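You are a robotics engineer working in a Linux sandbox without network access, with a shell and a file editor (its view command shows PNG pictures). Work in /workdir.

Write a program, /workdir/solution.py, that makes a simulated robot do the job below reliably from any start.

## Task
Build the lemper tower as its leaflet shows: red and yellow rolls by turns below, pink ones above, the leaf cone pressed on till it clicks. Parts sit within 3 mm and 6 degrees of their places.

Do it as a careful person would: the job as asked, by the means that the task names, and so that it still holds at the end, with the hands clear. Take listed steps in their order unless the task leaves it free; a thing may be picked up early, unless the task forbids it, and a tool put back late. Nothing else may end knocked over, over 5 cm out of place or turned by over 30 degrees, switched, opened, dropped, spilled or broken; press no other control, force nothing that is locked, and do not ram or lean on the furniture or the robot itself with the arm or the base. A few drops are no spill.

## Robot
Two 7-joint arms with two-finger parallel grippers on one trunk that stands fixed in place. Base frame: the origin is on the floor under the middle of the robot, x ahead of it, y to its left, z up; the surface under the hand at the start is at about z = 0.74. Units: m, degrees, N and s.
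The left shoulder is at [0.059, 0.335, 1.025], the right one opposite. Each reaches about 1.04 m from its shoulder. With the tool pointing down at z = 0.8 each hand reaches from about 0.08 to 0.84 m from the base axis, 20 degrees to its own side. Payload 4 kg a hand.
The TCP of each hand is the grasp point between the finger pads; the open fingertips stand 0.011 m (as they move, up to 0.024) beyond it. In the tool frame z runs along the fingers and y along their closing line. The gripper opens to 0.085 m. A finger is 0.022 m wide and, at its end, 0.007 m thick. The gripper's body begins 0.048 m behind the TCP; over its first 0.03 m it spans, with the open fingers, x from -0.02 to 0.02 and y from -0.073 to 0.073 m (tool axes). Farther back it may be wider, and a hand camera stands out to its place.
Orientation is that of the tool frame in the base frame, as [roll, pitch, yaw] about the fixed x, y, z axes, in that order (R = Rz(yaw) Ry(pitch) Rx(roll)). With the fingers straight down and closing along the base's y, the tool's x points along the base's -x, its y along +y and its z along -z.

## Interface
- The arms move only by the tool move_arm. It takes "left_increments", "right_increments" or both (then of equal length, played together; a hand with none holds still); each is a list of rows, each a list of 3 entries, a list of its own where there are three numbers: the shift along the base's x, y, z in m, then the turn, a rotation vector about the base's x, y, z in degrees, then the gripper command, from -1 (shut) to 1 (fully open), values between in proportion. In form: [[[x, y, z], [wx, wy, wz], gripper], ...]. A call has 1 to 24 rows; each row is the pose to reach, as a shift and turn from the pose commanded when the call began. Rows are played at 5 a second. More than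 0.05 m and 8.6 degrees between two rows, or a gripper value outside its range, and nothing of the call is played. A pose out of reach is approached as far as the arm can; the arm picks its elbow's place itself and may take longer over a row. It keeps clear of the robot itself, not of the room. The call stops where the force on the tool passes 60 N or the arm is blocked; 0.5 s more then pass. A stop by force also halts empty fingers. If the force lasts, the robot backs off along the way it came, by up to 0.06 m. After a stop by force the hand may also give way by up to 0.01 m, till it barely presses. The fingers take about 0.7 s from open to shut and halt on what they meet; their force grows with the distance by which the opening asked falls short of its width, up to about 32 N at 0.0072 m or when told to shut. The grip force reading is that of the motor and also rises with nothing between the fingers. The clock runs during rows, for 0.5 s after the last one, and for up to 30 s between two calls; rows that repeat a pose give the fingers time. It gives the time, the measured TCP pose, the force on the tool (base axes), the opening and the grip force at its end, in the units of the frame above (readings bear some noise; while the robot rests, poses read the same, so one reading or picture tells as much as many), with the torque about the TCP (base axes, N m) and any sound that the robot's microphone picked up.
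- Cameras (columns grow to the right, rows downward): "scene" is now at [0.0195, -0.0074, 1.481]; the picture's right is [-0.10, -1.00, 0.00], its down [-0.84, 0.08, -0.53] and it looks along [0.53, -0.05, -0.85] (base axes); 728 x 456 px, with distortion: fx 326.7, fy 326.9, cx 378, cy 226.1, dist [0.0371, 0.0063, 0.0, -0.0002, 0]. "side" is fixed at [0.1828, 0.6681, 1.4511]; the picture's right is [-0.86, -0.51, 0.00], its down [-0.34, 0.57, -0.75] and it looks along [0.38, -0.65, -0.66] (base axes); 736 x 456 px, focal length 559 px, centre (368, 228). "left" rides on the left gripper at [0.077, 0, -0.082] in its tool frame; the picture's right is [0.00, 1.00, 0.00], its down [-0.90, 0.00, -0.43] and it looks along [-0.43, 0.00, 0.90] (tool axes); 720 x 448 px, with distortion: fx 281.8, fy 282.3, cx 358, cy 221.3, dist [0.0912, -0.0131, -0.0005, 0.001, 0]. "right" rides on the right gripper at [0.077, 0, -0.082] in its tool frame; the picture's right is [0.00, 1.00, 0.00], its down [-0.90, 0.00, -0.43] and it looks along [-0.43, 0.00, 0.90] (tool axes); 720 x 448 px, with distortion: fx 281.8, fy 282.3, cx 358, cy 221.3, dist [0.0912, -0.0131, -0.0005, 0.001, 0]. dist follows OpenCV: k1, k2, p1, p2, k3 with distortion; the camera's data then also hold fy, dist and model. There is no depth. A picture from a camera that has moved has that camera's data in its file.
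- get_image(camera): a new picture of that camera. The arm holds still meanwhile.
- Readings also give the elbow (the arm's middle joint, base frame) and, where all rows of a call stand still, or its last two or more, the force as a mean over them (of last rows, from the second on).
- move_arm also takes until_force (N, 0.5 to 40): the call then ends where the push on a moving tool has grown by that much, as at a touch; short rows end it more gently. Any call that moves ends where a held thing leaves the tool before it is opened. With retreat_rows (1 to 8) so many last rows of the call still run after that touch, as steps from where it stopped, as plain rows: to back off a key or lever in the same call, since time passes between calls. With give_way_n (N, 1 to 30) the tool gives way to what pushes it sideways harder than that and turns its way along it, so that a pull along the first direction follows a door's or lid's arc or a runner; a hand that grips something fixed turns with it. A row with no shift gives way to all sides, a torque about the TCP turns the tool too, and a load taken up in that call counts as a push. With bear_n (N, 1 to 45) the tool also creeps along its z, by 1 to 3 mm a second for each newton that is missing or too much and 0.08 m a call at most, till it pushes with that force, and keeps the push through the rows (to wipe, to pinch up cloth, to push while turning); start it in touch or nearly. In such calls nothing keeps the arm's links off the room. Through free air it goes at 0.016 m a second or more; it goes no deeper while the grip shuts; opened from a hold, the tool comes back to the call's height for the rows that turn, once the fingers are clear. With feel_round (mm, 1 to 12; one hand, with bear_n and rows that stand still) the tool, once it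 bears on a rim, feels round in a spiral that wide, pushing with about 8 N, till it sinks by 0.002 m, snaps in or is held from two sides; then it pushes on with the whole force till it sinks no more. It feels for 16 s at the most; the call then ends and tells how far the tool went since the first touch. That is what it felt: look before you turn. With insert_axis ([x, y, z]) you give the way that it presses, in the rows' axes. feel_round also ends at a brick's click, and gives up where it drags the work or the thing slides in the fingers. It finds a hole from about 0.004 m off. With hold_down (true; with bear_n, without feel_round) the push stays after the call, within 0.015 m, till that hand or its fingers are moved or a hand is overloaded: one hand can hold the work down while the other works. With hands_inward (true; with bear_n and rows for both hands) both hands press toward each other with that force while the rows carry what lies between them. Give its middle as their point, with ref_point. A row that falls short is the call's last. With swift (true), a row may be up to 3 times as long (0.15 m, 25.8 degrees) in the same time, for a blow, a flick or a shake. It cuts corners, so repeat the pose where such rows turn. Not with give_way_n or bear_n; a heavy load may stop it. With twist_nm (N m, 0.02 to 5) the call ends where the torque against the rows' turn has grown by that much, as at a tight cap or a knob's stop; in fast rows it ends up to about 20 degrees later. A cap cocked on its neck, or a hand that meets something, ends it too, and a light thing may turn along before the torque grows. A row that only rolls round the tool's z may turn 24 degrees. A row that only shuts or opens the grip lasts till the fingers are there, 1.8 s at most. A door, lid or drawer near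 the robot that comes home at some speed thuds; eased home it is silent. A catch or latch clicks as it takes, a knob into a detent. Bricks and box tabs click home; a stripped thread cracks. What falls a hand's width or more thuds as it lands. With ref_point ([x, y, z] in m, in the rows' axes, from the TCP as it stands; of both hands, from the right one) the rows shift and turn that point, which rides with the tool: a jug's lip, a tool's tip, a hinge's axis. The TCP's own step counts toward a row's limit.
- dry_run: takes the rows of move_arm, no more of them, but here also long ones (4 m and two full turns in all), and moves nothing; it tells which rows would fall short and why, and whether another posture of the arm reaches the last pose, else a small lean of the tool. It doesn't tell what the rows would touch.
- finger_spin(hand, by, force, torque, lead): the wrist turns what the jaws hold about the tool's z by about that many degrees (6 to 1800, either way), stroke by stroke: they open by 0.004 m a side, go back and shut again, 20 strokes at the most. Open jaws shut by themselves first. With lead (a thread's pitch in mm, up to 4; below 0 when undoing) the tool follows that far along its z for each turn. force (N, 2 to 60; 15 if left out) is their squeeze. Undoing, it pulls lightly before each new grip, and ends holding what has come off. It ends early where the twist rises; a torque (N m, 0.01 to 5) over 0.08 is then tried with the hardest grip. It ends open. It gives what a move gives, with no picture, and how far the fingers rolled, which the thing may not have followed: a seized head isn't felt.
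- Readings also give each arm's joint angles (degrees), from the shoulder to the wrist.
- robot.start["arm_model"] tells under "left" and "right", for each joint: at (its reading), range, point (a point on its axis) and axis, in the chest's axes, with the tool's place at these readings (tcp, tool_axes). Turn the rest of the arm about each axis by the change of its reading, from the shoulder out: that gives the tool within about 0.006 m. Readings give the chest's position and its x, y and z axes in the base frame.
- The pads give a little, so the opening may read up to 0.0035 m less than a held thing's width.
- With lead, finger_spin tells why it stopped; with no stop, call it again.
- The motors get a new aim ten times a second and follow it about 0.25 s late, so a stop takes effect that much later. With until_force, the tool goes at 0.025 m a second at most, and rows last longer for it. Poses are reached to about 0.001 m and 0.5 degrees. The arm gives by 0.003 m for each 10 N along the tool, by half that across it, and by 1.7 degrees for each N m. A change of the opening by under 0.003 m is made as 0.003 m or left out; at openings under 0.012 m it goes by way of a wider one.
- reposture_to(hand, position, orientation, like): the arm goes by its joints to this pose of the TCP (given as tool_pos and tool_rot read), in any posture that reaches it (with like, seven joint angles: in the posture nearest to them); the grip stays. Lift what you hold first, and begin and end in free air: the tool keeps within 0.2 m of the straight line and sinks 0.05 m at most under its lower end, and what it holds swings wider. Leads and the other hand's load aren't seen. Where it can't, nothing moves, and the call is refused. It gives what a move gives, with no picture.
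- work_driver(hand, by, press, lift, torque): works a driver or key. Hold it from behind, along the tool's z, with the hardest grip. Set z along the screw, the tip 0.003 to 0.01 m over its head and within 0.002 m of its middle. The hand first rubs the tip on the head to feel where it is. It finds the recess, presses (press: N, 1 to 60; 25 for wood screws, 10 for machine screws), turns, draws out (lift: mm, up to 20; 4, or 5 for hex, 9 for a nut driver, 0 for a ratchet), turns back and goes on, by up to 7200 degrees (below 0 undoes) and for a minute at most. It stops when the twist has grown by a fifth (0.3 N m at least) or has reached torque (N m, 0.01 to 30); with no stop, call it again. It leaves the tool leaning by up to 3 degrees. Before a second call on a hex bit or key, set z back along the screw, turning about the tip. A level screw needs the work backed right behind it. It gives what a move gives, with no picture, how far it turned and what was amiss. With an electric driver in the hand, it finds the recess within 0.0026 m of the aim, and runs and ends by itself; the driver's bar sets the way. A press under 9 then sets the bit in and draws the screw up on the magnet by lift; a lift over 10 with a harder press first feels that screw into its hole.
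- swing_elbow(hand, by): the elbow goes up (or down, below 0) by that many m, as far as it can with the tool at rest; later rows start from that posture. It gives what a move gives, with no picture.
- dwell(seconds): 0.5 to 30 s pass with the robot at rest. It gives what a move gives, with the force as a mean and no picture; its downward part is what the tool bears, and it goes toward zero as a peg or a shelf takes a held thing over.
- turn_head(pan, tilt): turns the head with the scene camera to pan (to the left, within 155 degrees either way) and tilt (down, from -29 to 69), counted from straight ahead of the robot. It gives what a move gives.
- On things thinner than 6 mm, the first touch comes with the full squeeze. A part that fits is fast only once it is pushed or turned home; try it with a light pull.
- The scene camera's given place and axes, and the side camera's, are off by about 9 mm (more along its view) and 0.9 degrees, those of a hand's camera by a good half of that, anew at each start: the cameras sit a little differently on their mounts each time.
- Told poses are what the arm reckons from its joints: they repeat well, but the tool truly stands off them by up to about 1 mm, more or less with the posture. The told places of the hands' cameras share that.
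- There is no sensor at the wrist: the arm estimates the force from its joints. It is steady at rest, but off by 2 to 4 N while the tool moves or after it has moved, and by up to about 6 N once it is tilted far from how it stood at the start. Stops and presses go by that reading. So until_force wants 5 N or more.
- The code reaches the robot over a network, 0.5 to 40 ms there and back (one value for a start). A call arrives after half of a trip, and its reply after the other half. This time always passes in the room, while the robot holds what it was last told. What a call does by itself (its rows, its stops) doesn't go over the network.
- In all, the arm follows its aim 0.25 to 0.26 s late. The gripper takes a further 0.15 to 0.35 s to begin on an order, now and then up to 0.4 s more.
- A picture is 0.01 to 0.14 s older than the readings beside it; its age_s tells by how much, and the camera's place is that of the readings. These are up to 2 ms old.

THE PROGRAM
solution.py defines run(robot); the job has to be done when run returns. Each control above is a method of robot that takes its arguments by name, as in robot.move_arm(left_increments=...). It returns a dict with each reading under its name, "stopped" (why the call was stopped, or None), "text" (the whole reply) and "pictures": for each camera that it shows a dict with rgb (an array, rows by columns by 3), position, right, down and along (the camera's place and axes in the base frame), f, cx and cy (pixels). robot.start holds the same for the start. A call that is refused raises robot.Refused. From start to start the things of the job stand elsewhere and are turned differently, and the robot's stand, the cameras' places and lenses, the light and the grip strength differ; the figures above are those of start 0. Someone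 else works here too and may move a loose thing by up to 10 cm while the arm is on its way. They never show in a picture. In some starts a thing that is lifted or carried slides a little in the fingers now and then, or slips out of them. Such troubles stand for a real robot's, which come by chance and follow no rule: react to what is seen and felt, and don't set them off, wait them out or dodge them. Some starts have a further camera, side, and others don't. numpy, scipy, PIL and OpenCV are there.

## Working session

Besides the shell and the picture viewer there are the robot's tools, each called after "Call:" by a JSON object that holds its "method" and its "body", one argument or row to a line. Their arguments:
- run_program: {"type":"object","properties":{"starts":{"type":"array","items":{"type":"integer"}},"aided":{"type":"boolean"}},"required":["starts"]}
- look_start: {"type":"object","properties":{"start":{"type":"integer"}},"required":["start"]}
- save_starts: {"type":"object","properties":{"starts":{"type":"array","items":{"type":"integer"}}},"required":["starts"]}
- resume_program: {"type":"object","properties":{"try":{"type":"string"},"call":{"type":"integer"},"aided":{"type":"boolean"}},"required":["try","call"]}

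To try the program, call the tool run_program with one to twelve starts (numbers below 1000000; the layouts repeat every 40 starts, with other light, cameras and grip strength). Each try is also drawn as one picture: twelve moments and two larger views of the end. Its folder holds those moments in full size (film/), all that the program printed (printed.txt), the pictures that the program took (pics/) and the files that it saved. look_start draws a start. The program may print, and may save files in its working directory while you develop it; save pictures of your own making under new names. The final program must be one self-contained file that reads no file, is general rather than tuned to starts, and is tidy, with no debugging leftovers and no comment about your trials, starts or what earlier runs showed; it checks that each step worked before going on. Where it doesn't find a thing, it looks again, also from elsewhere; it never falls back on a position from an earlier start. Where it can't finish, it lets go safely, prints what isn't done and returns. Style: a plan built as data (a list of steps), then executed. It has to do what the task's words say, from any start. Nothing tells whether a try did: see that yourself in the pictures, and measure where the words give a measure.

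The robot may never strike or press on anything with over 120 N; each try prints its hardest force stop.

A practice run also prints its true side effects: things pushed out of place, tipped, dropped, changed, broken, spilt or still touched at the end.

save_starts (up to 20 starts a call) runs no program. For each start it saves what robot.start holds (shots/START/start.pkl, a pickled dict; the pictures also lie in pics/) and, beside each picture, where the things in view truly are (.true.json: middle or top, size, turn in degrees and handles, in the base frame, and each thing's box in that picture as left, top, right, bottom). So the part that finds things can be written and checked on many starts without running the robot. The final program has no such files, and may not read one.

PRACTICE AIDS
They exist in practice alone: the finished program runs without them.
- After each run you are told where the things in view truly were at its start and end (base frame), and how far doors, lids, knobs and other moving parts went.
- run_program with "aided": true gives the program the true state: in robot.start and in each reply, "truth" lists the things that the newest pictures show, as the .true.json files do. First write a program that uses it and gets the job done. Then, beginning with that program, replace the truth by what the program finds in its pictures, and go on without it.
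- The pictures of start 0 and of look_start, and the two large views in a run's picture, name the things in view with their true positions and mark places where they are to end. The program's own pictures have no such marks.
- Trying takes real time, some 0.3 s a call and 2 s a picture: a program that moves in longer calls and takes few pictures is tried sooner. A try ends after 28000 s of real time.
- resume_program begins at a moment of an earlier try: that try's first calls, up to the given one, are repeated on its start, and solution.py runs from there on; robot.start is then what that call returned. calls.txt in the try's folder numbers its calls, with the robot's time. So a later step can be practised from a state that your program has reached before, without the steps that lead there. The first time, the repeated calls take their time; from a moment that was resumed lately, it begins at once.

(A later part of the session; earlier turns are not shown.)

```bash
cd /workdir; cat src/30_shapes.py; cat src/40_fit.py; cat tools/debug_tail.py
```

```text
# ------------------------------------------------------------------------------------ shapes

ANY = -1
Edges = namedtuple("Edges", "points along outward inner outer")
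Skin = namedtuple("Skin", "points normals colours")
Grip = namedtuple("Grip", "tool width opening cost")


def edges(points, along, outward, inner, outer=ANY, keep=slice(None)):
    """Samples of a visible edge, with the colours on its inner and its outer side."""
    count = len(points)
    return Edges(points[keep], *(np.broadcast_to(v, (count, 3))[keep] for v in (along, outward)),
                 *(np.broadcast_to(c, count)[keep] for c in (inner, outer)))


def joined(parts):
    return type(parts[0])(*(np.concatenate(column) for column in zip(*parts)))


def facing(eye, points, normals):
    return (unit(eye - points) * normals).sum(-1)


def bore_edges(eye, radius, z, side):
    """The dark mouth of a bore in an end face that looks along side * Z."""
    out = spokes(20)
    points = out * radius + z * Z
    return edges(points, np.cross(Z, out), out, DARK, keep=facing(eye, points, side * Z) > 0.4)


def lathe(profile, step):
    """Evenly spread points and normals on a solid of revolution; profile lists (radius, z)."""
    points, normals = [], []
    for (r0, z0), (r1, z1) in zip(profile, profile[1:]):
        length = np.hypot(r1 - r0, z1 - z0)
        rings = max(1, round(length / step))
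        for t in (np.arange(rings) + 0.5) / rings:
            radius = r0 + t * (r1 - r0)
            out = spokes(max(3, round(2 * np.pi * radius * length / rings / step ** 2)))
            points.append(out * radius + (z0 + t * (z1 - z0)) * Z)
            normals.append((out * (z1 - z0) - (r1 - r0) * Z) / length)
    return np.concatenate(points), np.concatenate(normals)


def grip_on(point, frame, lean, bite, width, cost=0.0, play=0.007):
    """The jaws close along the frame's y; their tips reach bite past the point, leaning from its z."""
    tool = pose(point) @ frame @ turn(Y, lean) @ DOWN @ pose((bite - finger_reach(width)) * Z)
    return Grip(tool, width, width + 2 * play, cost)


class Convex:
    """A convex part: corners span it, paint() colours it, marks() are the edges drawn on it.

    rests are the ways it may lie, twins the turns that leave it looking the same. It is sought
    where its cue colour shows on one of its levels. screens are boxes that stand for what it hides.
    """
    step, size, blob, scan, period, post = 0.004, 0.04, 0.008, (0.018, 0.003, 15), 180, (0, 0)
    soft, round, steady, sure = False, True, 2, 0.40

    @property
    def solid(self):
        return self.skin.points

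    def pressed(self, axis, opening):
        """The shape that it has between jaws that close along this axis."""
        return self

    def square(self, place):
        """The same pose, spun so that the shape's grips suit the way it lies."""
        if not 20 < tilt(place) < 160:
            return place
        return place @ turn(Z, wrap(heading(place[2, :3]), 180))

    def outline(self, eye):
        ahead = unit(self.corners.mean(0) - eye)
        across = np.linalg.svd(ahead[None])[2][1:]
        rays = self.corners - eye
        flat = rays @ across.T / (rays @ ahead)[:, None]
        loop = self.corners[cv2.convexHull(flat.astype(np.float32), returnPoints=False)[:, 0]]
        steps = np.roll(loop, -1, 0) - loop
        lengths = np.linalg.norm(steps - np.outer(steps @ ahead, ahead), axis=1)
        run = np.r_[0, np.cumsum(lengths)]
        at = np.arange(0.001, run[-1], 0.0025)
        k = np.searchsorted(run, at) - 1
        points = loop[k] + steps[k] * ((at - run[k]) / lengths[k])[:, None]
        outward = unit(np.cross(steps[k], points - eye))
        outward *= np.sign(((points - self.corners.mean(0)) * outward).sum(1))[:, None]
        return edges(points, unit(steps[k]), outward, self.paint(points))

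    def edges(self, eye):
        return joined([self.outline(eye), *self.marks(eye)])

    def visible(self, eye):
        """How much of its area each point of the skin shows to the eye."""
        return np.maximum(facing(eye, self.skin.points, self.skin.normals) - 0.15, 0)


class Roll(Convex):
    """A soft roll lies along its y; the diamond on its band looks along its z."""
    count, levels, taper = 3, (0.030,), 0.915
    soft, round, steady, sure = True, False, 4, 0.5
    core = np.array([0.038, 0.060, 0.034])

    def __init__(self, colour, squash=np.ones(3)):
        self.name, self.cue = f"{COLOURS[colour]} roll", colour
        self.half = np.array([0.0201, 0.0298, 0.0175]) * squash
        self.band, self.diamond = 0.017 * squash[1], np.array([0.0117, 0.0084]) * squash[:2]
        ring, _ = self.section(40)
        rings = ((self.band, 1), (self.half[1], self.taper))
        self.corners = np.concatenate([ring * scale + side * y * Y for y, scale in rings for side in (1, -1)])
        ring, normals = self.section(32)
        points = [ring * (1 if abs(y) < self.band else 0.95) + y * Y for y in np.arange(-0.028, 0.029, self.step)]
        normals = [normals] * len(points)
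        cap = np.array(list(product(np.arange(-0.014, 0.015, self.step), [0], np.arange(-0.012, 0.013, self.step))))
        for side in (1, -1):
            points.append(cap + side * self.half[1] * Y)
            normals.append(np.tile(side * Y, (len(cap), 1)))
        points = np.concatenate(points)
        self.skin = Skin(points, np.concatenate(normals), self.paint(points))
        self.screens = np.array([(-self.half * s, self.half * s) for s in ((1, 1, 0.7), (0.7, 1, 1))])
        normals = np.repeat([Z, X, -Z, -X], 5, 0)
        points = normals * self.half + np.outer(np.tile((-0.0115, -0.003, 0, 0.003, 0.0115), 4), Y)
        self.band_spots = points, normals, self.paint(points) == colour
        self.rests = [*(turn(Y, a) for a in (0, 90, 180, 270)), turn(X, 90)]
        self.twins = [np.eye(4), turn(Z, 180)]
        frames = ((turn(Z, 90), 0.0), (np.eye(4), 1.5), (turn(X, 90), 0.5))
        self.grips = [grip_on((0, 0, 0), frame, lean, bite, width, cost + extra, play)
                      for (frame, cost), width in zip(frames, self.core) for lean in range(0, 360, 15)
                      for bite, extra, play in ((0.007, 0, 0.007), (0.002, 1, 0.005))]

    def square(self, place):
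        return place

    def pressed(self, axis, opening):
        closing = np.abs(axis) > 0.8
        return Roll(self.cue, np.where(closing, np.minimum(opening / self.core, 1), 1))

    def section(self, count):
        """Evenly spaced points round the band, with their normals."""
        out = spokes(360)[:, [0, 2, 1]]
        out /= ((np.abs(out) ** 3).sum(1) ** (1 / 3))[:, None]
        run = np.cumsum(np.linalg.norm((np.roll(out, -1, 0) - out) * self.half, axis=1))
        out = out[np.searchsorted(run, (np.arange(count) + 0.5) / count * run[-1])]
        return out * self.half, unit(out * np.abs(out) / self.half)

    def paint(self, points):
        x, y, z = points.T
        diamond = (np.abs(x) / self.diamond[0] + np.abs(y) / self.diamond[1] < 1) & (z > 0)
        leaf = (np.abs(y) > self.band) | ((np.abs(x) < 0.005) & (z < 0))
        return np.where(leaf, GREEN, np.where(diamond, WHITE, self.cue))

    def marks(self, eye):
        ring, normals = self.section(48)
        for side in (1, -1):
            points = ring + side * self.band * Y
            yield edges(points, np.cross(Y, normals), side * Y, self.cue, GREEN, facing(eye, points, normals) > 0.3)
        t = np.linspace(0.2, 0.8, 4)[:, None]
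        for sx, sy in product((1, -1), repeat=2):
            a, b = sx * self.diamond[0] * X, sy * self.diamond[1] * Y
            points = a + t * (b - a)
            points[:, 2] = self.half[2] * (1 - np.abs(points[:, 0] / self.half[0]) ** 3) ** (1 / 3)
            yield edges(points, unit(b - a), unit(a + b), WHITE, self.cue, facing(eye, points, Z) > 0.35)


class Spacer(Convex):
    """A tube along its z, about its middle."""
    name, count, cue, levels, step = "spacer", 1, BAMBOO, (0.018, 0.057), 0.003
    radius, length, bore = 0.0126, 0.058, 0.00645

    def __init__(self):
        r, h = self.radius, self.length / 2
        self.corners = np.concatenate([spokes(36) * r + z * Z for z in (-h, h)])
        points, normals = lathe([(0, -h), (r, -h), (r, h), (0, h)], self.step)
        self.skin = Skin(points, normals, self.paint(points))
        self.screens = np.array([((-0.011, -0.011, -h), (0.011, 0.011, h))])
        self.rests = [np.eye(4), turn(Y, 90)]
        self.twins = [turn(Z, a) @ turn(Y, b) for a in range(0, 360, 30) for b in (0, 180)]
        self.grips = [grip_on(z * Z, np.eye(4), side * lean, bite, 2 * r, cost)
                      for side in (1, -1) for lean in (0, 30, 40, 50, 60, 75, 90)
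                      for z, bite, cost in ((0.014, 0.010, 0), (0.012, 0.003, 0.7), (0.0, 0.007, 0.3))]

    def paint(self, points):
        return np.where(np.hypot(points[:, 0], points[:, 1]) < self.bore, DARK, BAMBOO)

    def marks(self, eye):
        out = spokes(32)
        for side in (1, -1):
            z = side * self.length / 2
            points = out * self.radius + z * Z
            yield bore_edges(eye, self.bore, z, side)
            yield edges(points, np.cross(Z, out), out, BAMBOO,
                        keep=(facing(eye, points, side * Z) > 0.3) & (facing(eye, points, out) > 0.1))


class Cone(Convex):
    """The leaf cone stands on its gold collar, its tip along its z."""
    name, count, cue, levels, size, period = "cone", 1, GREEN, (0.024,), 0.08, 360
    radius, collar, leaf, length, bore = 0.0194, 0.0183, 0.0202, 0.075, 0.0063

    def __init__(self):
        profile = [(self.radius, 0), (self.leaf, self.collar), (0.0005, self.length)]
        self.corners = np.concatenate([spokes(48) * r + z * Z for r, z in profile])
        points, normals = lathe([(0, 0), *profile], self.step)
        self.skin = Skin(points, normals, self.paint(points))
        self.screens = np.array([((-r, -r, 0), (r, r, z)) for r, z in ((0.017, 0.027), (0.009, 0.05), (0.003, 0.07))])
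        self.rests = [np.eye(4), turn(Y, 108), turn(Y, 90)]
        self.twins = [turn(Z, a) for a in range(0, 360, 30)]
        self.grips = [grip_on(z * Z, np.eye(4), side * lean, bite, 2 * self.leaf, cost)
                      for side in (1, -1) for lean in (35, 45, 55, 65, 75, 90, 105, 120)
                      for z, bite, cost in ((0.013, 0.010, 0), (0.014, 0.004, 0.7))]

    def paint(self, points):
        gold = np.where(np.hypot(points[:, 0], points[:, 1]) < self.bore, DARK, YELLOW)
        return np.where(points[:, 2] < self.collar - 1e-5, gold, GREEN)

    def marks(self, eye):
        out = spokes(48)
        points = out * self.leaf + self.collar * Z
        yield edges(points, np.cross(Z, out), -Z, GREEN, YELLOW, facing(eye, points, out) > 0.3)
        yield bore_edges(eye, self.bore, 0, -1)


class Tray:
    """A round tray with fenced pockets about a post. Its first pocket lies along its x."""
    count, cue, levels, step, blob, scan = 1, BAMBOO, (0.013,), 0.004, 0.045, (0.036, 0.003, 3)
    soft, round, steady, sure = False, False, 1, 0.5
    wall, half_width, half_length = 0.0032, 0.02265, 0.03355

    def __init__(self):
        x0, x1, y = self.reach - self.half_length, self.reach + self.half_length, self.half_width
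        long, short = np.arange(x0 + 0.005, x1 - 0.005, self.step), np.arange(-0.016, 0.0161, self.step)
        walls = [(np.outer(long, X) + side * y * Y, Y) for side in (1, -1)]
        walls += [(np.outer(short, Y) + x * X, X) for x in (x0, x1)]
        r, top = self.post
        self.period, self.size = 360 / self.pockets, max(self.radius, top)
        self.twins = [turn(Z, k * self.period) for k in range(self.pockets)]
        self.lines = np.concatenate([apply(t, line) for t in self.twins for line, _ in walls])
        self.across = np.concatenate([np.tile(apply(t, a), (len(line), 1)) for t in self.twins for line, a in walls])
        disc = [np.array([a, b, 0]) * self.radius for a, b in ((0.92, 0.38), (0.7, 0.7), (0.38, 0.92))]
        self.screens = np.array([((-r, -r, 0), (r, r, top))] + [(-c, c + (self.floor - 0.002) * Z) for c in disc])
        self.corners = np.concatenate([spokes(48) * self.radius + z * Z for z in (0, self.rim)])
        self.rests = [np.eye(4)]
        beside = np.concatenate([self.lines + side * 0.009 * self.across for side in (1, -1)])
        beside = beside[np.abs(np.linalg.norm(beside, axis=1) - self.radius / 2 - 0.005) < self.radius / 2 - 0.015]
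        points = np.r_[self.lines + (self.floor + self.fence) / 2 * Z, beside[::2] + self.floor * Z]
        colours = np.where(np.arange(len(points)) < len(self.lines), GREEN, BAMBOO)
        self.skin = Skin(points, np.tile(Z, (len(points), 1)), colours)
        profile = [(self.radius, 0), (self.radius, self.rim), (self.radius - 0.006, self.rim),
                   (self.radius - 0.006, self.floor), (r, self.floor), (r, top), (0, top)]
        self.solid = np.r_[lathe(profile, 0.005)[0], self.lines + self.fence * Z]

    def pressed(self, axis, opening):
        return self

    def square(self, place):
        return place

    def visible(self, eye):
        return ~behind_boxes(eye, self.skin.points, self.screens[:1]) * 1.0

    def edges(self, eye):
        parts = []
        for side in (1, -1):
            outward = side * self.across
            points = self.lines + outward * self.wall / 2
            points[:, 2] = np.where(facing(eye, points, outward) > 0, self.floor, self.fence)
            rays = eye - points
            at_rim = points + rays * ((self.rim - points[:, 2]) / rays[:, 2])[:, None]
            clear = np.hypot(*(at_rim + 0.002 * outward)[:, :2].T) < self.radius - 0.006
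            parts.append(edges(points, np.cross(Z, outward), outward, GREEN,
                               keep=clear & ~behind_boxes(eye, points, self.screens[:1])))
        return joined(parts)

    def seat(self, k):
        """The pose of a roll in pocket k."""
        return turn(Z, k * self.period) @ pose((self.reach, 0, self.floor + Roll.core[2] / 2)) @ turn(Z, 90)


class Base(Tray):
    name, pockets, radius, rim, floor, fence = "base", 6, 0.1175, 0.021, 0.0128, 0.018
    reach, post = 0.0734, (0.006, 0.134)


class Tier(Tray):
    name, pockets, radius, rim, floor, fence = "upper tier", 3, 0.090, 0.016, 0.008, 0.0138
    reach, post = 0.0488, (0.0125, 0.048)

    def __init__(self):
        super().__init__()
        self.grips = [grip_on(0.034 * Z, turn(Z, yaw), lean, bite, 2 * self.post[0], cost)
                      for yaw in range(0, 120, 20) for lean, bite, cost in
                      ((0, 0.014, 0), (20, 0.012, 0.5), (-20, 0.012, 0.5), (35, 0.009, 1), (-35, 0.009, 1))]


# ----------------------------------------------------------------------------- fitting shapes

@dataclass(eq=False)
class Thing:
    """A part that has been found, and the tray that it sits on."""
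    shape: object
    pose: np.ndarray
    on: object = None

    @property
    def middle(self):
        return apply(self.pose, self.shape.corners.mean(0))


def find_edges(view, shape, place, reach, others):
    """Looks across each expected edge, up to reach pixels, for the edge in the picture.

    Returns the shape's points, the edges' normals in the picture, the pixels found, their weights.
    """
    found = shape.edges(apply(inverse(place), view.eye))
    found = Edges(*(column[view.sees(apply(place, found.points), others)] for column in found))
    if not len(found.points):
        return found.points, np.zeros((0, 2)), np.zeros((0, 2)), np.zeros(0)
    pixels, ahead, out = (view.project(apply(place, found.points + 1e-4 * v))
                          for v in (0, found.along, found.outward))
    normals = unit(ahead - pixels)[:, ::-1] * (1, -1)
    normals *= np.sign(((out - pixels) * normals).sum(1))[:, None]
    offsets = np.arange(-np.ceil(reach) - 3, np.ceil(reach) + 3.1, 0.5)
    line = (pixels[:, None] + offsets[:, None] * normals[:, None]).astype(np.float32)
    rgb = cv2.remap(view.rgb, line[..., 0], line[..., 1], cv2.INTER_CUBIC, borderMode=cv2.BORDER_REPLICATE)

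    def at(values, k):
        return values[:, 6 + k:values.shape[1] - 6 + k]

    def contrast(k):
        return np.linalg.norm(at(rgb, k + 1) - at(rgb, k - 1), axis=-1)

    inner = view.colour(line, found.inner[:, None])
    outer = np.where(found.outer[:, None] == ANY, 1 - inner, view.colour(line, found.outer[:, None]))
    likely = (np.maximum.reduce([at(inner, k) for k in (-2, -3, -5)])
              * np.maximum.reduce([at(outer, k) for k in (3, 5)]))
    likely = np.maximum(likely, 0.2 * (found.outer[:, None] == ANY))
    before, here, after = contrast(-1), contrast(0), contrast(1)
    offsets = offsets[6:-6]
    strength = likely * ramp(here, 2, 14) * ((here >= before) & (here > after))
    best = np.arange(len(pixels)), np.argmax(strength * here ** 0.3 * np.exp(-(offsets / reach) ** 2), 1)
    bend = np.minimum(before - 2 * here + after, -1e-6)[best]
    offset = offsets[best[1]] + np.clip(0.25 * (before - after)[best] / bend, -0.5, 0.5)
    return found.points, normals, pixels + offset[:, None] * normals, strength[best]


def edge_slopes(view, place, points, normals):
    """How the edges move in the picture as the thing, and as the camera, shifts and turns."""
    to_camera = inverse(view.pose)
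    world = apply(place, points)
    local = apply(to_camera, world)
    pixels = view.pixels(local)
    slope = np.stack([((view.pixels(local + 1e-5 * a) - pixels) * normals).sum(1) for a in (X, Y, Z)], 1) / 1e-5
    outer = slope @ to_camera[:3, :3]
    return pixels, np.c_[outer, np.cross(world - place[:3, 3], outer)], -np.c_[slope, np.cross(local, slope)]


def fit(things, views, give, frame=np.eye(4), others=(), reaches=(6, 4, 3, 2, 1.5, 1.5), camera=None):
    """Moves the things, as one body, till their edges lie on those in the views.

    give tells how far the first thing's pose may be off: three shifts and three turns along the
    frame's axes. With a camera, its mount is fitted too. Returns the first thing's new pose and
    the share of the edges that were found.
    """
    axes = np.kron(np.eye(2), frame[:3, :3])
    give = np.r_[give[:3], np.radians(give[3:]), 0.006, 0.006, 0.015, [0.012] * 3]
    free = slice(12 if camera else 6)
    guess = place = things[0].pose
    share = 0.0
    for reach in reaches:
        matches = []
        for view, thing in product(views, things):
            offset = inverse(guess) @ thing.pose
            points, *rest = find_edges(view, thing.shape, place @ offset, reach, [o for o in others if o is not thing])
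            matches.append((view, apply(offset, points), *rest))
        for _ in range(2):
            rows, gaps, weights = [], [], []
            for view, points, normals, targets, strength in matches:
                pixels, own, mount = edge_slopes(view, place, points, normals)
                rows.append(np.c_[own @ axes, mount][:, free])
                gaps.append(((targets - pixels) * normals).sum(1))
                weights.append(strength)
            rows, gaps, weights = (np.concatenate(v) for v in (rows, gaps, weights))
            if len(gaps) < 12:
                return guess, 0.0
            share = float(np.mean((weights > 0.15) * np.exp(-(gaps / 1.2) ** 2)))
            weights = weights / (1 + (gaps / (0.35 * reach)) ** 2) ** 2 / 2
            off = np.r_[place[:3, 3] - guess[:3, 3], np.radians(rotvec(guess, place))] @ axes
            if camera:
                off = np.r_[off, camera.mount[:3, 3], np.radians(rotvec(np.eye(4), camera.mount))]
            step = np.linalg.solve(rows.T @ (rows * weights[:, None]) + np.diag(give[free] ** -2.0),
                                   rows.T @ (weights * gaps) - off / give[free] ** 2)
            move = twist(axes @ step[:6])
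            place = pose(place[:3, 3] + move[:3, 3], move[:3, :3] @ place[:3, :3])
            if camera:
                camera.mount = camera.mount @ twist(step[6:])
    return place, share




import pickle as _pk, time as _time, traceback as _tb, builtins as _bi, re as _re
_LOG, _REC, _ST = [], [], {'n': 0, 'pic': 0, 't': 0}
def _log(*a):
    _LOG.append('[%d p%d] ' % (_ST['n'], _ST['pic']) + ' '.join(str(x) for x in a))
def print(*a):
    _log('!!', *a); _bi.print('[%d]' % _ST['n'], *[str(x)[:170] for x in a])
def _p(p): return '(%.4f %.4f %.4f t%.1f h%.1f)' % (*p[:3, 3], tilt(p), heading(p[:3, 0]))
def _d(a, b): return 'd%s r%s' % (((b[:3, 3] - a[:3, 3]) * 1000).round(1), rotvec(a, b).round(1))
_TRUE = {}
def _truth(things):
    things = things['things'] if isinstance(things, dict) else things
    for t in things:
        c = np.array(t['centre']); old = _TRUE.setdefault(t['name'], [])
        if 'roll' not in t['name'] and old: old[:] = old[-1:]
        if not any(np.abs(c - o[0]).max() < 0.0015 and (abs(wrap(t['yaw'] - o[1])) < 1.5 or t['name'] in ('leaf cone', 'bamboo spacer')) and abs(t['tilt'] - o[2]) < 3 for o in old):
            old.append((c, t['yaw'], t['tilt'])); _log('TRUE', t['name'], t['centre'], 'yaw', t['yaw'], 'tilt', t['tilt'])
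class _Rob:
    def __init__(self, r): self._r, self.start, self.Refused = r, r.start, r.Refused
    def __getattr__(self, name):
        def call(**kw):
            rep = getattr(self._r, name)(**kw); _ST['n'] += 1
            lite = dict(rep); lite['pictures'] = {k: {a: b for a, b in v.items() if a != 'rgb'} for k, v in rep.get('pictures', {}).items()}
            _REC.append((name, kw, lite))
            if name == 'get_image': _ST['pic'] += 1
            if rep.get('truth'): _truth(rep['truth'])
            if name == 'reposture_to': _log('reposture', kw['hand'])
            opts = {k: v for k, v in kw.items() if 'increments' not in k}
            if name == 'move_arm':
                side = 'left' if 'left_increments' in kw else 'right'; _ST['t'] = rep['t']
                extra = [l for l in rep['text'].split('\n') if not _re.match(r'(t:|left|right|chest|head)', l)]
                if opts or rep['stopped'] or extra:
                    _log(' move', opts, rep[side + '_tool_pos'], 'F', rep[side + '_force'], 'op', rep[side + '_opening'], rep[side + '_grip_force'], (rep['stopped'] or '')[:70], ' '.join(e for e in extra if not e.startswith('stopped'))[:250])
            return rep
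        return call
def _wrap(cls, name, show):
    f = getattr(cls, name) if cls else globals()[name]
    def g(*a, **k):
        pre = show(a, k, None, True); r = f(*a, **k); s = show(a, k, (r, pre), False)
        if s: _log(name, s)
        return r
    setattr(cls, name, g) if cls else globals().__setitem__(name, g)
_DEPTH = [0]
_search0, _fit0 = search, fit
def search(shape, views, others, wanted, floor):
    _DEPTH[0] += 1; r = _search0(shape, views, others, wanted, floor); _DEPTH[0] -= 1
    _log('search', shape.name, len(views), 'views ->', [_p(t.pose) for t in r]); return r
_FITS, _MOUNTS = [], {}
_look0 = Arm.look
def _look(self):
    v = _look0(self); v.index = _ST['pic'] - 1; _MOUNTS[self.side] = self.camera; _VIEWS.append((self.side, v.tool, v.opening)); return v
_VIEWS = []
Arm.look = _look
def _th(t): return (t.shape.name, getattr(t.shape, 'half', None), t.pose.copy())
def fit(things, views, give, frame=np.eye(4), others=(), *a, **k):
    r = _fit0(things, views, give, frame, others, *a, **k)
    if not _DEPTH[0]:
        _FITS.append(dict(things=[_th(t) for t in things], views=[v.index for v in views], give=give, frame=frame, others=[_th(t) for t in others if t not in things], reaches=k.get('reaches'), result=r))
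        _log('  fit#%d' % (len(_FITS) - 1), things[0].shape.name, len(things), 'v%d' % len(views), _d(things[0].pose, r[0]), 'share %.2f' % r[1], 'mount %s' % (k['camera'].mount[:3, 3] * 1000).round(1) if k.get('camera') else '')
    return r
_wrap(None, 'identify', lambda a, k, r, pre: None if pre else '%s %s %.2f' % (a[0].name, _p(r[0][0]), r[0][1]))
_inh0 = in_hand
def in_hand(shape, inside, view):
    s = shape.pressed(inside[1, :3], view.opening)
    fit([Thing(s, view.tool @ inside)], [view], (0.005, 0.001, 0.004, 0.7, 8, 1.5), view.tool, reaches=(10, 7, 5, 3, 2, 1.5))
    _DEPTH[0] += 1; r = _inh0(shape, inside, view); _DEPTH[0] -= 1
    if r is None: _log('in_hand NONE')
    elif distance(r, inside) > 0.003 or swing(r, inside) > 4:
        p = fit([Thing(s, view.tool @ r)], [view], (0.005, 0.001, 0.004, 0.7, 8, 1.5), view.tool, reaches=(2, 1.5))
        _log('in_hand SLID', shape.name, _d(inside, r), 'share %.2f' % p[1])
    return r
_rec0 = recognise
def recognise(shape, guess, views, others, give=LOOSE):
    if _DEPTH[0]: return _rec0(shape, guess, views, others, give)
    first = refine(shape, guess, views, others, give); _DEPTH[0] += 1
    r = _rec0(shape, guess, views, others, give); _DEPTH[0] -= 1
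    _log('recognise', shape.name, _p(r[0]), 'merit %.2f' % r[1], 'FLIPPED' if swing(r[0], first[0]) > 45 and shape.soft else '', 'band %.2f' % band_match(shape, r[0], views, others) if shape.soft else ''); return r
_wrap(Workplace, 'forget', lambda a, k, r, pre: None if pre else a[1].shape.name + _p(a[1].pose))
_wrap(Arm, 'set_grip', lambda a, k, r, pre: None if pre else 'op %.4f squeeze %.1f' % (a[0].opening, a[0].squeeze))
_wrap(Builder, 'inspect', lambda a, k, r, pre: None if pre else 'done')
_wrap(Builder, 'check', lambda a, k, r, pre: None if pre or not a[2] else 'OK %s %s misfit %.2f' % (a[1].shape.name, _d(a[0].goal(a[2]), a[1].pose)[:-1].split(' r')[0], misfit(a[1].shape, a[1].pose, a[0].goal(a[2]))))
def _mv(m):
    f = lambda t: '(%.3f %.3f %.3f lean %.0f cam %.0f)' % (*t[:3, 3], 180 - tilt(t), heading(t[:3, 0]))
    return '%s cost %.1f w%.0f %s->%s %s' % (m.arm.side, m.cost, m.grip.width * 1000, f(m.pick.tool), f(m.put.tool), '' if m.final else 'STAGE tilt %.0f' % tilt(m.put.place))
_wrap(Builder, 'choose', lambda a, k, r, pre: None if pre else ('== ' + r[0][0].shape.name + ' ' + _mv(r[0][1]) if r[0] else 'none'))
def _score(r):
    T = r.get_image(camera='scene')['truth']; T = T['things'] if isinstance(T, dict) else T
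    b = [t for t in T if 'base' in t['name'] or 'stand' in t['name']][0]; c = np.array(b['centre'][:2]); out = []
    for t in T:
        d = np.array(t['centre'][:2]) - c; rr = np.linalg.norm(d)
        if t is b or rr > .13: continue
        if 'roll' in t['name']:
            k = round(wrap(heading(d) - b['yaw']) / 60); a = np.radians(b['yaw'] + 60 * k); u = np.array([np.cos(a), np.sin(a)])
            out.append('%s%d(%+.0f %+.0f z%.0f y%+.0f t%.0f)' % (t['name'][0], k % 6, 1000 * (d @ u - (.0496 if 'pink' in t['name'] else .0744)), 1000 * (d @ (-u[1], u[0])), 1000 * t['centre'][2], wrap(t['yaw'] - 90 - np.degrees(a), 180), t['tilt']))
        else: out.append('%s(%.0f z%.0f y%+.0f t%.0f)' % (t['name'][-4:], 1000 * rr, 1000 * t['centre'][2], wrap(t['yaw'] - b['yaw'], 60), t['tilt']))
    _log('SCORE', *out)
_run0 = run
def run(robot):
    t0 = _time.time()
    try:
        _r = _Rob(robot); _run0(_r)
        if robot.start.get('truth'): _score(_r)
    except BaseException:
        _log(_tb.format_exc()); _bi.print(_tb.format_exc()[-600:])
    finally:
        open('log.txt', 'w').write('\n'.join(_LOG) + '\n')
        _pk.dump(({k: v for k, v in robot.start.items() if k != 'pictures'}, _REC, _VIEWS, _FITS, {s: c.mount for s, c in _MOUNTS.items()}), open('rec.pkl', 'wb'))
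        _bi.print('pics %d real %.0fs' % (_ST['pic'], _time.time() - t0))
```

```bash
cd /workdir; ls runs | tail -20; cat tools/gshow.sh; cat tools/griptest4.py; head -c 5000 runs/030_start22/printed.txt
```

```text
015_start2
016_start2
017_start2
017_start3
018_start3
019_start29
020_start29
021_start22
021_start3
021_start4
021_start7
022_start7
023_start7
024_start22
025_start22
026_start22
027_start22
028_start22
029_start22
030_start22
#!/bin/bash
for r in "$@"; do sed 's/ S[0-9]//; s/([01]\.[0-9])//g; s/ \([0-9.]*\/[0-9.]*\) $//' /workdir/runs/$r/grips.txt | tr -d '\n' | sed 's/roll \([0-9]\)/\nroll \1/g'; done


def run(robot):
    out = open('grips.txt', 'w')
    st = {}
    class R:
        start, Refused = robot.start, robot.Refused
        def __getattr__(s, name):
            def call(**kw):
                rep = getattr(robot, name)(**kw)
                if name == 'move_arm': st['rep'] = rep
                return rep
            return call
    b = Builder(R(), make_plan())
    b.survey()
    rng = np.random.default_rng(1)
    rolls = [t for t in b.things if t.shape.soft]
    n = 0
    for i, thing in enumerate(rolls):
        styles = STYLES[n % len(STYLES)]
        width = styles[0][3] if len(styles[0]) > 3 else 38
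        pl = Planner(b.arms, b.terrain, thing, b.without(thing))
        hs = [(h.cost, k, h) for k, h in pl.holds(thing.pose).items() if abs(thing.shape.grips[k[1]].width - width / 1000) < 1e-4]
        if not hs: continue
        _, (arm, k), h = min(hs, key=lambda x: x[0])
        opening = thing.shape.grips[k].opening
        b.use(arm); arm.grip = opening
        try:
            b.travel(arm, backed(h.tool, STANDOFF)); v = arm.look()
            place, merit = recognise(thing.shape, thing.pose, [v], b.without(thing), (0.006, 0.006, 0.002, 3, 3, 10))
            if merit < .5: continue
            place = b.terrain.rested(thing.shape, place)
            arm.go([place @ inverse(thing.pose) @ h.tool])
        except Trouble as t:
            continue
        n += 1
        centre = arm.aim
        out.write('\nroll %d %s %s %s lean %.0f' % (i, arm.side, thing.shape.name, thing.middle.round(3), 180 - tilt(centre)))
        def note():
            rep = st['rep']; dt = rep['t'] - st.get('t', 0); st['t'] = rep['t']
            return '%.1f/%.1f(%.1f)%s ' % (arm.opening * 1000, arm.squeeze, dt, '!' if rep['stopped'] else '')
        sign = 1
        try:
          for rep in range(REPS):
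            k = (rep + n) % len(styles); seq, dy, dyaw = styles[k]
            if dy or dyaw: sign = -sign
            tgt = centre @ pose((0, sign * dy / 1000, 0)) @ turn(Z, sign * dyaw)
            arm.set_grip(opening); arm.move([backed(tgt, 0.01)]); arm.feel(tgt, 5); note()
            rows = [[[0, 0, 0], [0, 0, 0], 2 * a / 85 - 1] for a in seq]
            r = b.arms[0].robot.move_arm(**{arm.side + '_increments': rows}); arm.take(r); arm.grip = seq[-1] / 1000
            if r['stopped']: arm.aim = arm.tool
            line = note(); arm.play([arm.aim] * 2); line += note()
            if '!' in line or arm.squeeze > 7: arm.play([arm.aim] * 4); line += note()
            centre = tgt
            out.write('\n S%d %s' % (k, line)); out.flush()
          arm.set_grip(opening); arm.move([backed(arm.aim, STANDOFF)])
        except Trouble: pass
```

```bash
cd /workdir; cat tools/lg.sh; grep -n -E '!!|choose|forget|check|SLID' runs/021_start3/log.txt | cut -c1-200 | head -90
```

```text
#!/bin/bash
# lg.sh run from to : log lines whose call number lies in the range
awk -v a=$2 -v b=$3 '{n=substr($1,2)+0} n>=a && n<=b' /workdir/runs/$1/log.txt | grep -v identify | sed -e 's/stopped in row/row/; s/the force on the tool changed by as muc/FORCE/; s/   fit/ fit/; s/  */ /g' | cut -c1-${4:-190}
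54:[46 p20] choose == red roll right cost 1.4 w38 (0.410 0.275 0.782 lean 1 cam 11)->(0.538 -0.062 0.794 lean 0 cam 34) 
75:[63 p25] check OK red roll d[-1.5 -0.4  0. ] misfit 0.55
76:[63 p25] choose == red roll right cost 1.5 w38 (0.329 0.064 0.779 lean 14 cam 3)->(0.412 -0.070 0.794 lean 0 cam 154) 
96:[80 p30] check OK red roll d[ 0.3 -0.4  0. ] misfit 0.18
97:[80 p30] choose == red roll left cost 3.4 w38 (0.572 0.266 0.781 lean 1 cam -6)->(0.481 -0.176 0.793 lean 0 cam -86) 
118:[100 p35] check OK red roll d[-0.2  0.1  0. ] misfit 0.23
119:[100 p35] choose == yellow roll left cost 1.3 w38 (0.464 0.083 0.783 lean 1 cam 3)->(0.542 -0.136 0.794 lean 0 cam -26) 
139:[116 p40] check OK yellow roll d[-0.1  0.8  0. ] misfit 0.28
140:[116 p40] choose == yellow roll left cost 1.4 w38 (0.489 0.321 0.782 lean 3 cam -54)->(0.473 -0.030 0.794 lean 0 cam 94) 
161:[133 p45] check OK yellow roll d[0.3 1.3 0. ] misfit 0.48
162:[133 p45] choose == yellow roll left cost 2.3 w38 (0.345 0.171 0.782 lean 0 cam -83)->(0.416 -0.143 0.794 lean 0 cam -146) 
172:[143 p48] in_hand SLID yellow roll d[0.4 0.7 4.9] r[-0.  -0.6  0.3] share 0.61
189:[154 p52] check OK yellow roll d[ 0.8 -0.2  0. ] misfit 0.31
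190:[154 p52] choose == spacer left cost 4.2 w25 (0.454 -0.493 0.803 lean 38 cam -61)->(0.469 -0.108 0.815 lean 40 cam 34) 
200:[164 p55] in_hand SLID spacer d[-2.8  0.3  1.2] r[0.  0.6 0.2] share 0.98
212:[171 p57] check OK spacer d[ 0.6 -0.3  0. ] misfit 0.23
213:[171 p57] choose == upper tier left cost 2.7 w25 (0.467 -0.334 0.794 lean 20 cam -60)->(0.476 -0.099 0.863 lean 20 cam -86) 
222:[179 p60] choose == upper tier left cost 2.7 w25 (0.466 -0.335 0.794 lean 20 cam -40)->(0.480 -0.103 0.865 lean 20 cam 174) 
229:[188 p62] !! Trouble: there is no way to carry the upper tier as it is held.
233:[191 p62] forget upper tier(0.4687 -0.3385 0.7476 t0.6 h124.3)
236:[201 p65] choose == upper tier right cost 1.1 w25 (0.469 -0.338 0.793 lean 0 cam 64)->(0.476 -0.103 0.864 lean 0 cam 154) 
254:[225 p72] check OK upper tier d[-0.2  0.1  0. ] misfit 0.93
255:[225 p72] choose == pink roll right cost 1.7 w38 (0.444 0.165 0.781 lean 0 cam 30)->(0.522 -0.121 0.861 lean 0 cam -21) 
275:[242 p77] check OK pink roll d[-0.1 -0.2  0. ] misfit 0.09
276:[242 p77] choose == pink roll right cost 1.7 w38 (0.575 0.100 0.781 lean 1 cam 68)->(0.470 -0.056 0.860 lean 0 cam 99) 
297:[258 p82] check OK pink roll d[0.3 0.4 0. ] misfit 0.20
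298:[258 p82] choose == pink roll left cost 36.7 w60 (0.283 0.291 0.767 lean 38 cam 19)->(0.400 0.244 0.775 lean 60 cam -120) STAGE tilt 90
307:[269 p85] in_hand SLID pink roll d[-0.4 -0.4  3.3] r[ 0.1 -0.1 -0.1] share 0.64
310:[270 p85] !! Trouble: the left arm was stopped: stopped in row 17 (left hand): the held thing left the tool; the commanded pose is now the measured one.
312:[272 p85] forget pink roll(0.3336 0.2623 0.8490 t125.2 h-26.5)
315:[280 p88] choose == pink roll left cost 33.1 w60 (0.296 0.192 0.769 lean 26 cam -34)->(0.400 0.114 0.775 lean 60 cam -120) STAGE tilt 90
323:[292 p91] in_hand SLID pink roll d[-5.3  0.3 12.1] r[-0.1 -0.   0.7] share 0.52
324:[292 p91] !! Trouble: the pink roll has slid in the fingers.
327:[295 p91] forget pink roll(0.2829 0.2001 0.7500 t176.6 h-35.7)
330:[303 p94] choose == pink roll left cost 33.5 w60 (0.299 0.190 0.765 lean 58 cam 145)->(0.392 0.100 0.779 lean 30 cam -120) STAGE tilt 90
339:[314 p96] in_hand SLID pink roll d[-0.6  1.2  2.8] r[ 0.1 -0.1  0.3] share 0.58
352:[324 p99] choose == pink roll left cost 17.6 w60 (0.399 0.112 0.775 lean 60 cam -116)->(0.533 0.115 0.777 lean 30 cam 60) STAGE tilt 0
372:[342 p104] choose == pink roll left cost 1.7 w38 (0.530 0.111 0.781 lean 1 cam -30)->(0.438 -0.132 0.859 lean 0 cam -141) 
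391:[358 p109] check OK pink roll d[0.9 1.1 0. ] misfit 0.51
392:[358 p109] choose none
393:[358 p109] choose none
394:[358 p109] forget upper tier(0.4751 -0.1038 0.8198 t0.2 h-21.0)
395:[358 p109] !! Trouble: there is no way to bring the upper tier to its place.
435:[391 p122] !! Trouble: the upper tier is not to be seen.
459:[422 p135] !! Trouble: the pink roll is not to be seen.
483:[453 p148] !! Trouble: the pink roll is not to be seen.
507:[485 p161] !! Trouble: the pink roll is not to be seen.
520:[508 p171] !! Trouble: the upper tier is not to be seen.
521:[510 p171] !! Not done: upper tier on the base, pink roll on the upper tier, pink roll on the upper tier, pink roll on the upper tier, cone on the upper tier.
```

```bash
cd /workdir; tools/lg.sh 021_start3 171 226 230; tools/gshow.sh 030_start22 | cut -c1-900
```

```text
[171 p57] fit#72 base 7 v1 d[-0.3 0.2 -1.4] r[ 0.1 -0.2 0. ] share 0.77 
[171 p57] fit#73 spacer 1 v1 d[0.1 0.3 0.1] r[ 0.1 -0.2 0. ] share 0.78 
[171 p57] recognise spacer (0.4776 -0.1026 0.7894 t0.0 h-146.0) merit 0.69 
[171 p57] check OK spacer d[ 0.6 -0.3 0. ] misfit 0.23
[171 p57] choose == upper tier left cost 2.7 w25 (0.467 -0.334 0.794 lean 20 cam -60)->(0.476 -0.099 0.863 lean 20 cam -86) 
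[179 p60] fit#74 base 7 v3 d[-0.5 -0.7 0.5] r[-0. -0.1 -0.1] share 0.76 
[179 p60] fit#75 red roll 1 v3 d[-0.3 -0. -0.3] r[ 0.7 -0.2 0.2] share 0.80 
[179 p60] fit#76 red roll 1 v3 d[-0.2 -0. -0.4] r[ 0.9 0.9 -0.4] share 0.78 
[179 p60] fit#77 red roll 1 v3 d[ 0.6 0.4 -0. ] r[0.6 0.4 0.4] share 0.76 
[179 p60] fit#78 yellow roll 1 v3 d[ 0.1 0.2 -0.5] r[-0.6 0.3 -0.2] share 0.81 
[179 p60] fit#79 yellow roll 1 v3 d[ 0.4 -0.4 -0.8] r[0.3 0.6 0.3] share 0.80 
[179 p60] fit#80 yellow roll 1 v3 d[-0.1 0.1 -0.1] r[ 0.3 -0.1 0.1] share 0.81 
[179 p60] inspect done
[179 p60] choose == upper tier left cost 2.7 w25 (0.466 -0.335 0.794 lean 20 cam -40)->(0.480 -0.103 0.865 lean 20 cam 174) 
[182 p61] fit#81 upper tier 1 v1 d[-1.1 -1.1 -0.9] r[0.3 0.3 0.5] share 0.91 
[182 p61] recognise upper tier (0.4682 -0.3388 0.7481 t0.3 h0.7) merit 0.85 
[184 p61] move {'until_force': 5} [0.4655, -0.3363, 0.7933] F [-0.5, 0.4, 0.2] op 0.0396 0.0 
[186 p61] set_grip op 0.0249 squeeze 24.8
[187 p61] TRUE upper tier [0.469, -0.339, 0.803] yaw -86.0 tilt 0
[188 p62] fit#82 upper tier 1 v1 d[ 0.6 0.4 -1.6] r[-0.3 0.3 3.5] share 0.83 
[188 p62] !! Trouble: there is no way to carry the upper tier as it is held.
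[189 p62] TRUE upper tier [0.469, -0.339, 0.773] yaw -86.0 tilt 0
[189 p62] move {'until_force': 5} [0.4653, -0.3365, 0.794] F [0.6, 0.3, 1.1] op 0.0249 24.8 
[190 p62] set_grip op 0.0393 squeeze 0.1
[191 p62] forget upper tier(0.4687 -0.3385 0.7476 t0.6 h124.3)
[201 p65] search upper tier 3 views -> ['(0.4688 -0.3380 0.7490 t0.4 h4.1)']
[201 p65] choose == upper tier right cost 1.1 w25 (0.469 -0.338 0.793 lean 0 cam 64)->(0.476 -0.103 0.864 lean 0 cam 154) 
[204 p66] fit#83 upper tier 1 v1 d[ 0.1 -0.8 -1.2] r[-0.2 0.2 -0.1] share 0.89 
[204 p66] recognise upper tier (0.4689 -0.3388 0.7480 t0.2 h4.0) merit 0.82 
[206 p66] move {'until_force': 5} [0.4683, -0.3392, 0.7926] F [-0.4, 0.4, 1.0] op 0.0387 0.1 
[209 p66] set_grip op 0.0243 squeeze 24.6
[210 p66] TRUE upper tier [0.47, -0.339, 0.803] yaw -85.0 tilt 0
[211 p67] fit#84 upper tier 1 v1 d[ 0.9 -0.6 -2.2] r[0. 0.1 0.5] share 0.85 
[212 p67] TRUE upper tier [0.476, -0.104, 0.932] yaw 4.0 tilt 1
[213 p68] fit#85 upper tier 1 v1 d[ 0.3 -0.5 -0.4] r[-0.1 -0. 0.2] share 0.82 
[214 p68] TRUE upper tier [0.475, -0.104, 0.921] yaw 4.0 tilt 0
[215 p69] fit#86 upper tier 1 v1 d[0.2 0. 0.3] r[-0. -0. -0.1] share 0.83 
[217 p69] TRUE upper tier [0.476, -0.104, 0.844] yaw 9.0 tilt 0
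[217 p69] move {'until_force': 8} [0.4758, -0.1031, 0.8635] F [2.0, 0.4, 1.2] op 0.0237 24.7 
[218 p69] set_grip op 0.0396 squeeze 0.0
[220 p70] fit#87 upper tier 1 v1 d[ 0. -0.2 0.1] r[-0. 0.4 4.9] share 0.86 
[220 p70] recognise upper tier (0.4771 -0.1030 0.8179 t0.4 h-21.2) merit 0.81 
[225 p72] fit#88 upper tier 1 v2 d[-0.8 -0.1 0.5] r[ 0.1 -0.1 4.7] share 0.78 
[225 p72] recognise upper tier (0.4762 -0.1029 0.8183 t0.3 h-21.4) merit 0.78 
[225 p72] check OK upper tier d[-0.2 0.1 0. ] misfit 0.93
[225 p72] choose == pink roll right cost 1.7 w38 (0.444 0.165 0.781 lean 0 cam 30)->(0.522 -0.121 0.861 lean 0 cam -21) 

roll 0 right red roll [0.55  0.108 0.766] lean 1 35.6/1.3 35.6/0.1(2.0)! 36.1/0.3 36.1/0.2 36.1/0.1 35.2/0.7 35.6/0.9 36.1/0.7 36.1/0.1 36.1/0.3 36.1/0.2 35.2/0.4 36.1/0.5 36.1/0.1 36.1/0.2 36.3/0.2 35.2/0.7
roll 1 left red roll [0.61  0.311 0.766] lean 1 35.2/1.7 35.6/0.1(2.6)! 35.6/0.9 35.2/1.2 33.7/1.4 35.2/1.0(2.0) 33.7/2.3 35.2/1.5 35.2/0.3(2.2)! 35.2/0.7 34.8/1.0 35.2/1.3 33.7/0.9 34.8/0.9 35.2/0.6 33.7/1.4 34.8/0.8 35.2/1.1
roll 2 left red roll [0.714 0.19  0.767] lean 1 34.8/1.6 34.3/0.8(2.0)! 34.3/1.0 34.8/0.8 34.3/0.2(2.1)! 34.8/0.6 32.8/1.4 34.3/1.0 34.3/0.5 32.8/1.9 35.6/0.1(2.0)! 35.6/0.1 34.8/0.5 34.3/0.4 34.3/0.9 32.8/1.7 34.8/0.1 34.3/1.0 34.3/1.1
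roll 3 left yellow roll [0.709 0.31  0.767] lean 1 34.3/2.1 36.1/0.8 35.2/1.8 35.6/1.1 35.2/1.0 35.6/1.4 35.2/1.4 35.6/0.9 34.3/2.2 35.6/1.0 35.2/1.2 36.1/1.2 35.2/1.7 35.6/1.7 34.3/2.1! 34.3/2.2 36.1/1.4
roll 4 left yellow roll [0.52  0.244 0.766] lean 1 35.2/1.8(2.5) 35.2/2.3! 35.2/1.8 34.3/1.8 35.2/2.0 34.8/1.5 35.2/1.4 34.8/1.5 35.6/1.2 35.2/2.1 37.6/0.1! 34.3/2.2 34.3/1.7 34.3/2.6 34.8/1.4 35.2/1.8 34.3/1.5 35.2/1.4
roll 5 left yellow roll [0.637 0.105 0.767] lean 1 34.8/1.4 34.1/2.8 34.3/2.3 34.8/2.0 34.8/1.6 34.3/2.0 34.8/2.5(2.1)! 34.8/1.7 34.1/2.7 33.7/2.9 33.7/2.3 34.1/2.8 34.8/2.5 34.3/1.5 35.2/2.0 34.8/2.4 34.3/2.0
roll 6 left pink roll [0.528 0.328 0.766] lean 1 36.1/0.6 35.2/1.8 35.6/1.4 35.2/1.7 35.6/1.2 36.1/0.9 35.2/2.1 34.8/1.7 35.6/1.7 36.1/1.1 35.6/1.2 36.1/1.2 35.2/1.0 35.6/1.2 35.6/0.0(2.1)! 36.1/0.9 36.1/0.6
roll 7 left pink roll [0.715 0.087 0.766] lean 1 34.1/1.8 35.6/1.8 34.8/1.4 35.2/1.8 34.8/1.3 35.2/2.1(2.1)! 35.2/1.2 35.6/0.0(2.2)! 36.1/0.2 35.2/0.4 35.2/0.1 35.6/0.7 34.8/0.7 35.2/1.0 35.2/1.3 35.6/0.8 34.8/0.6 35.2/0.7
```

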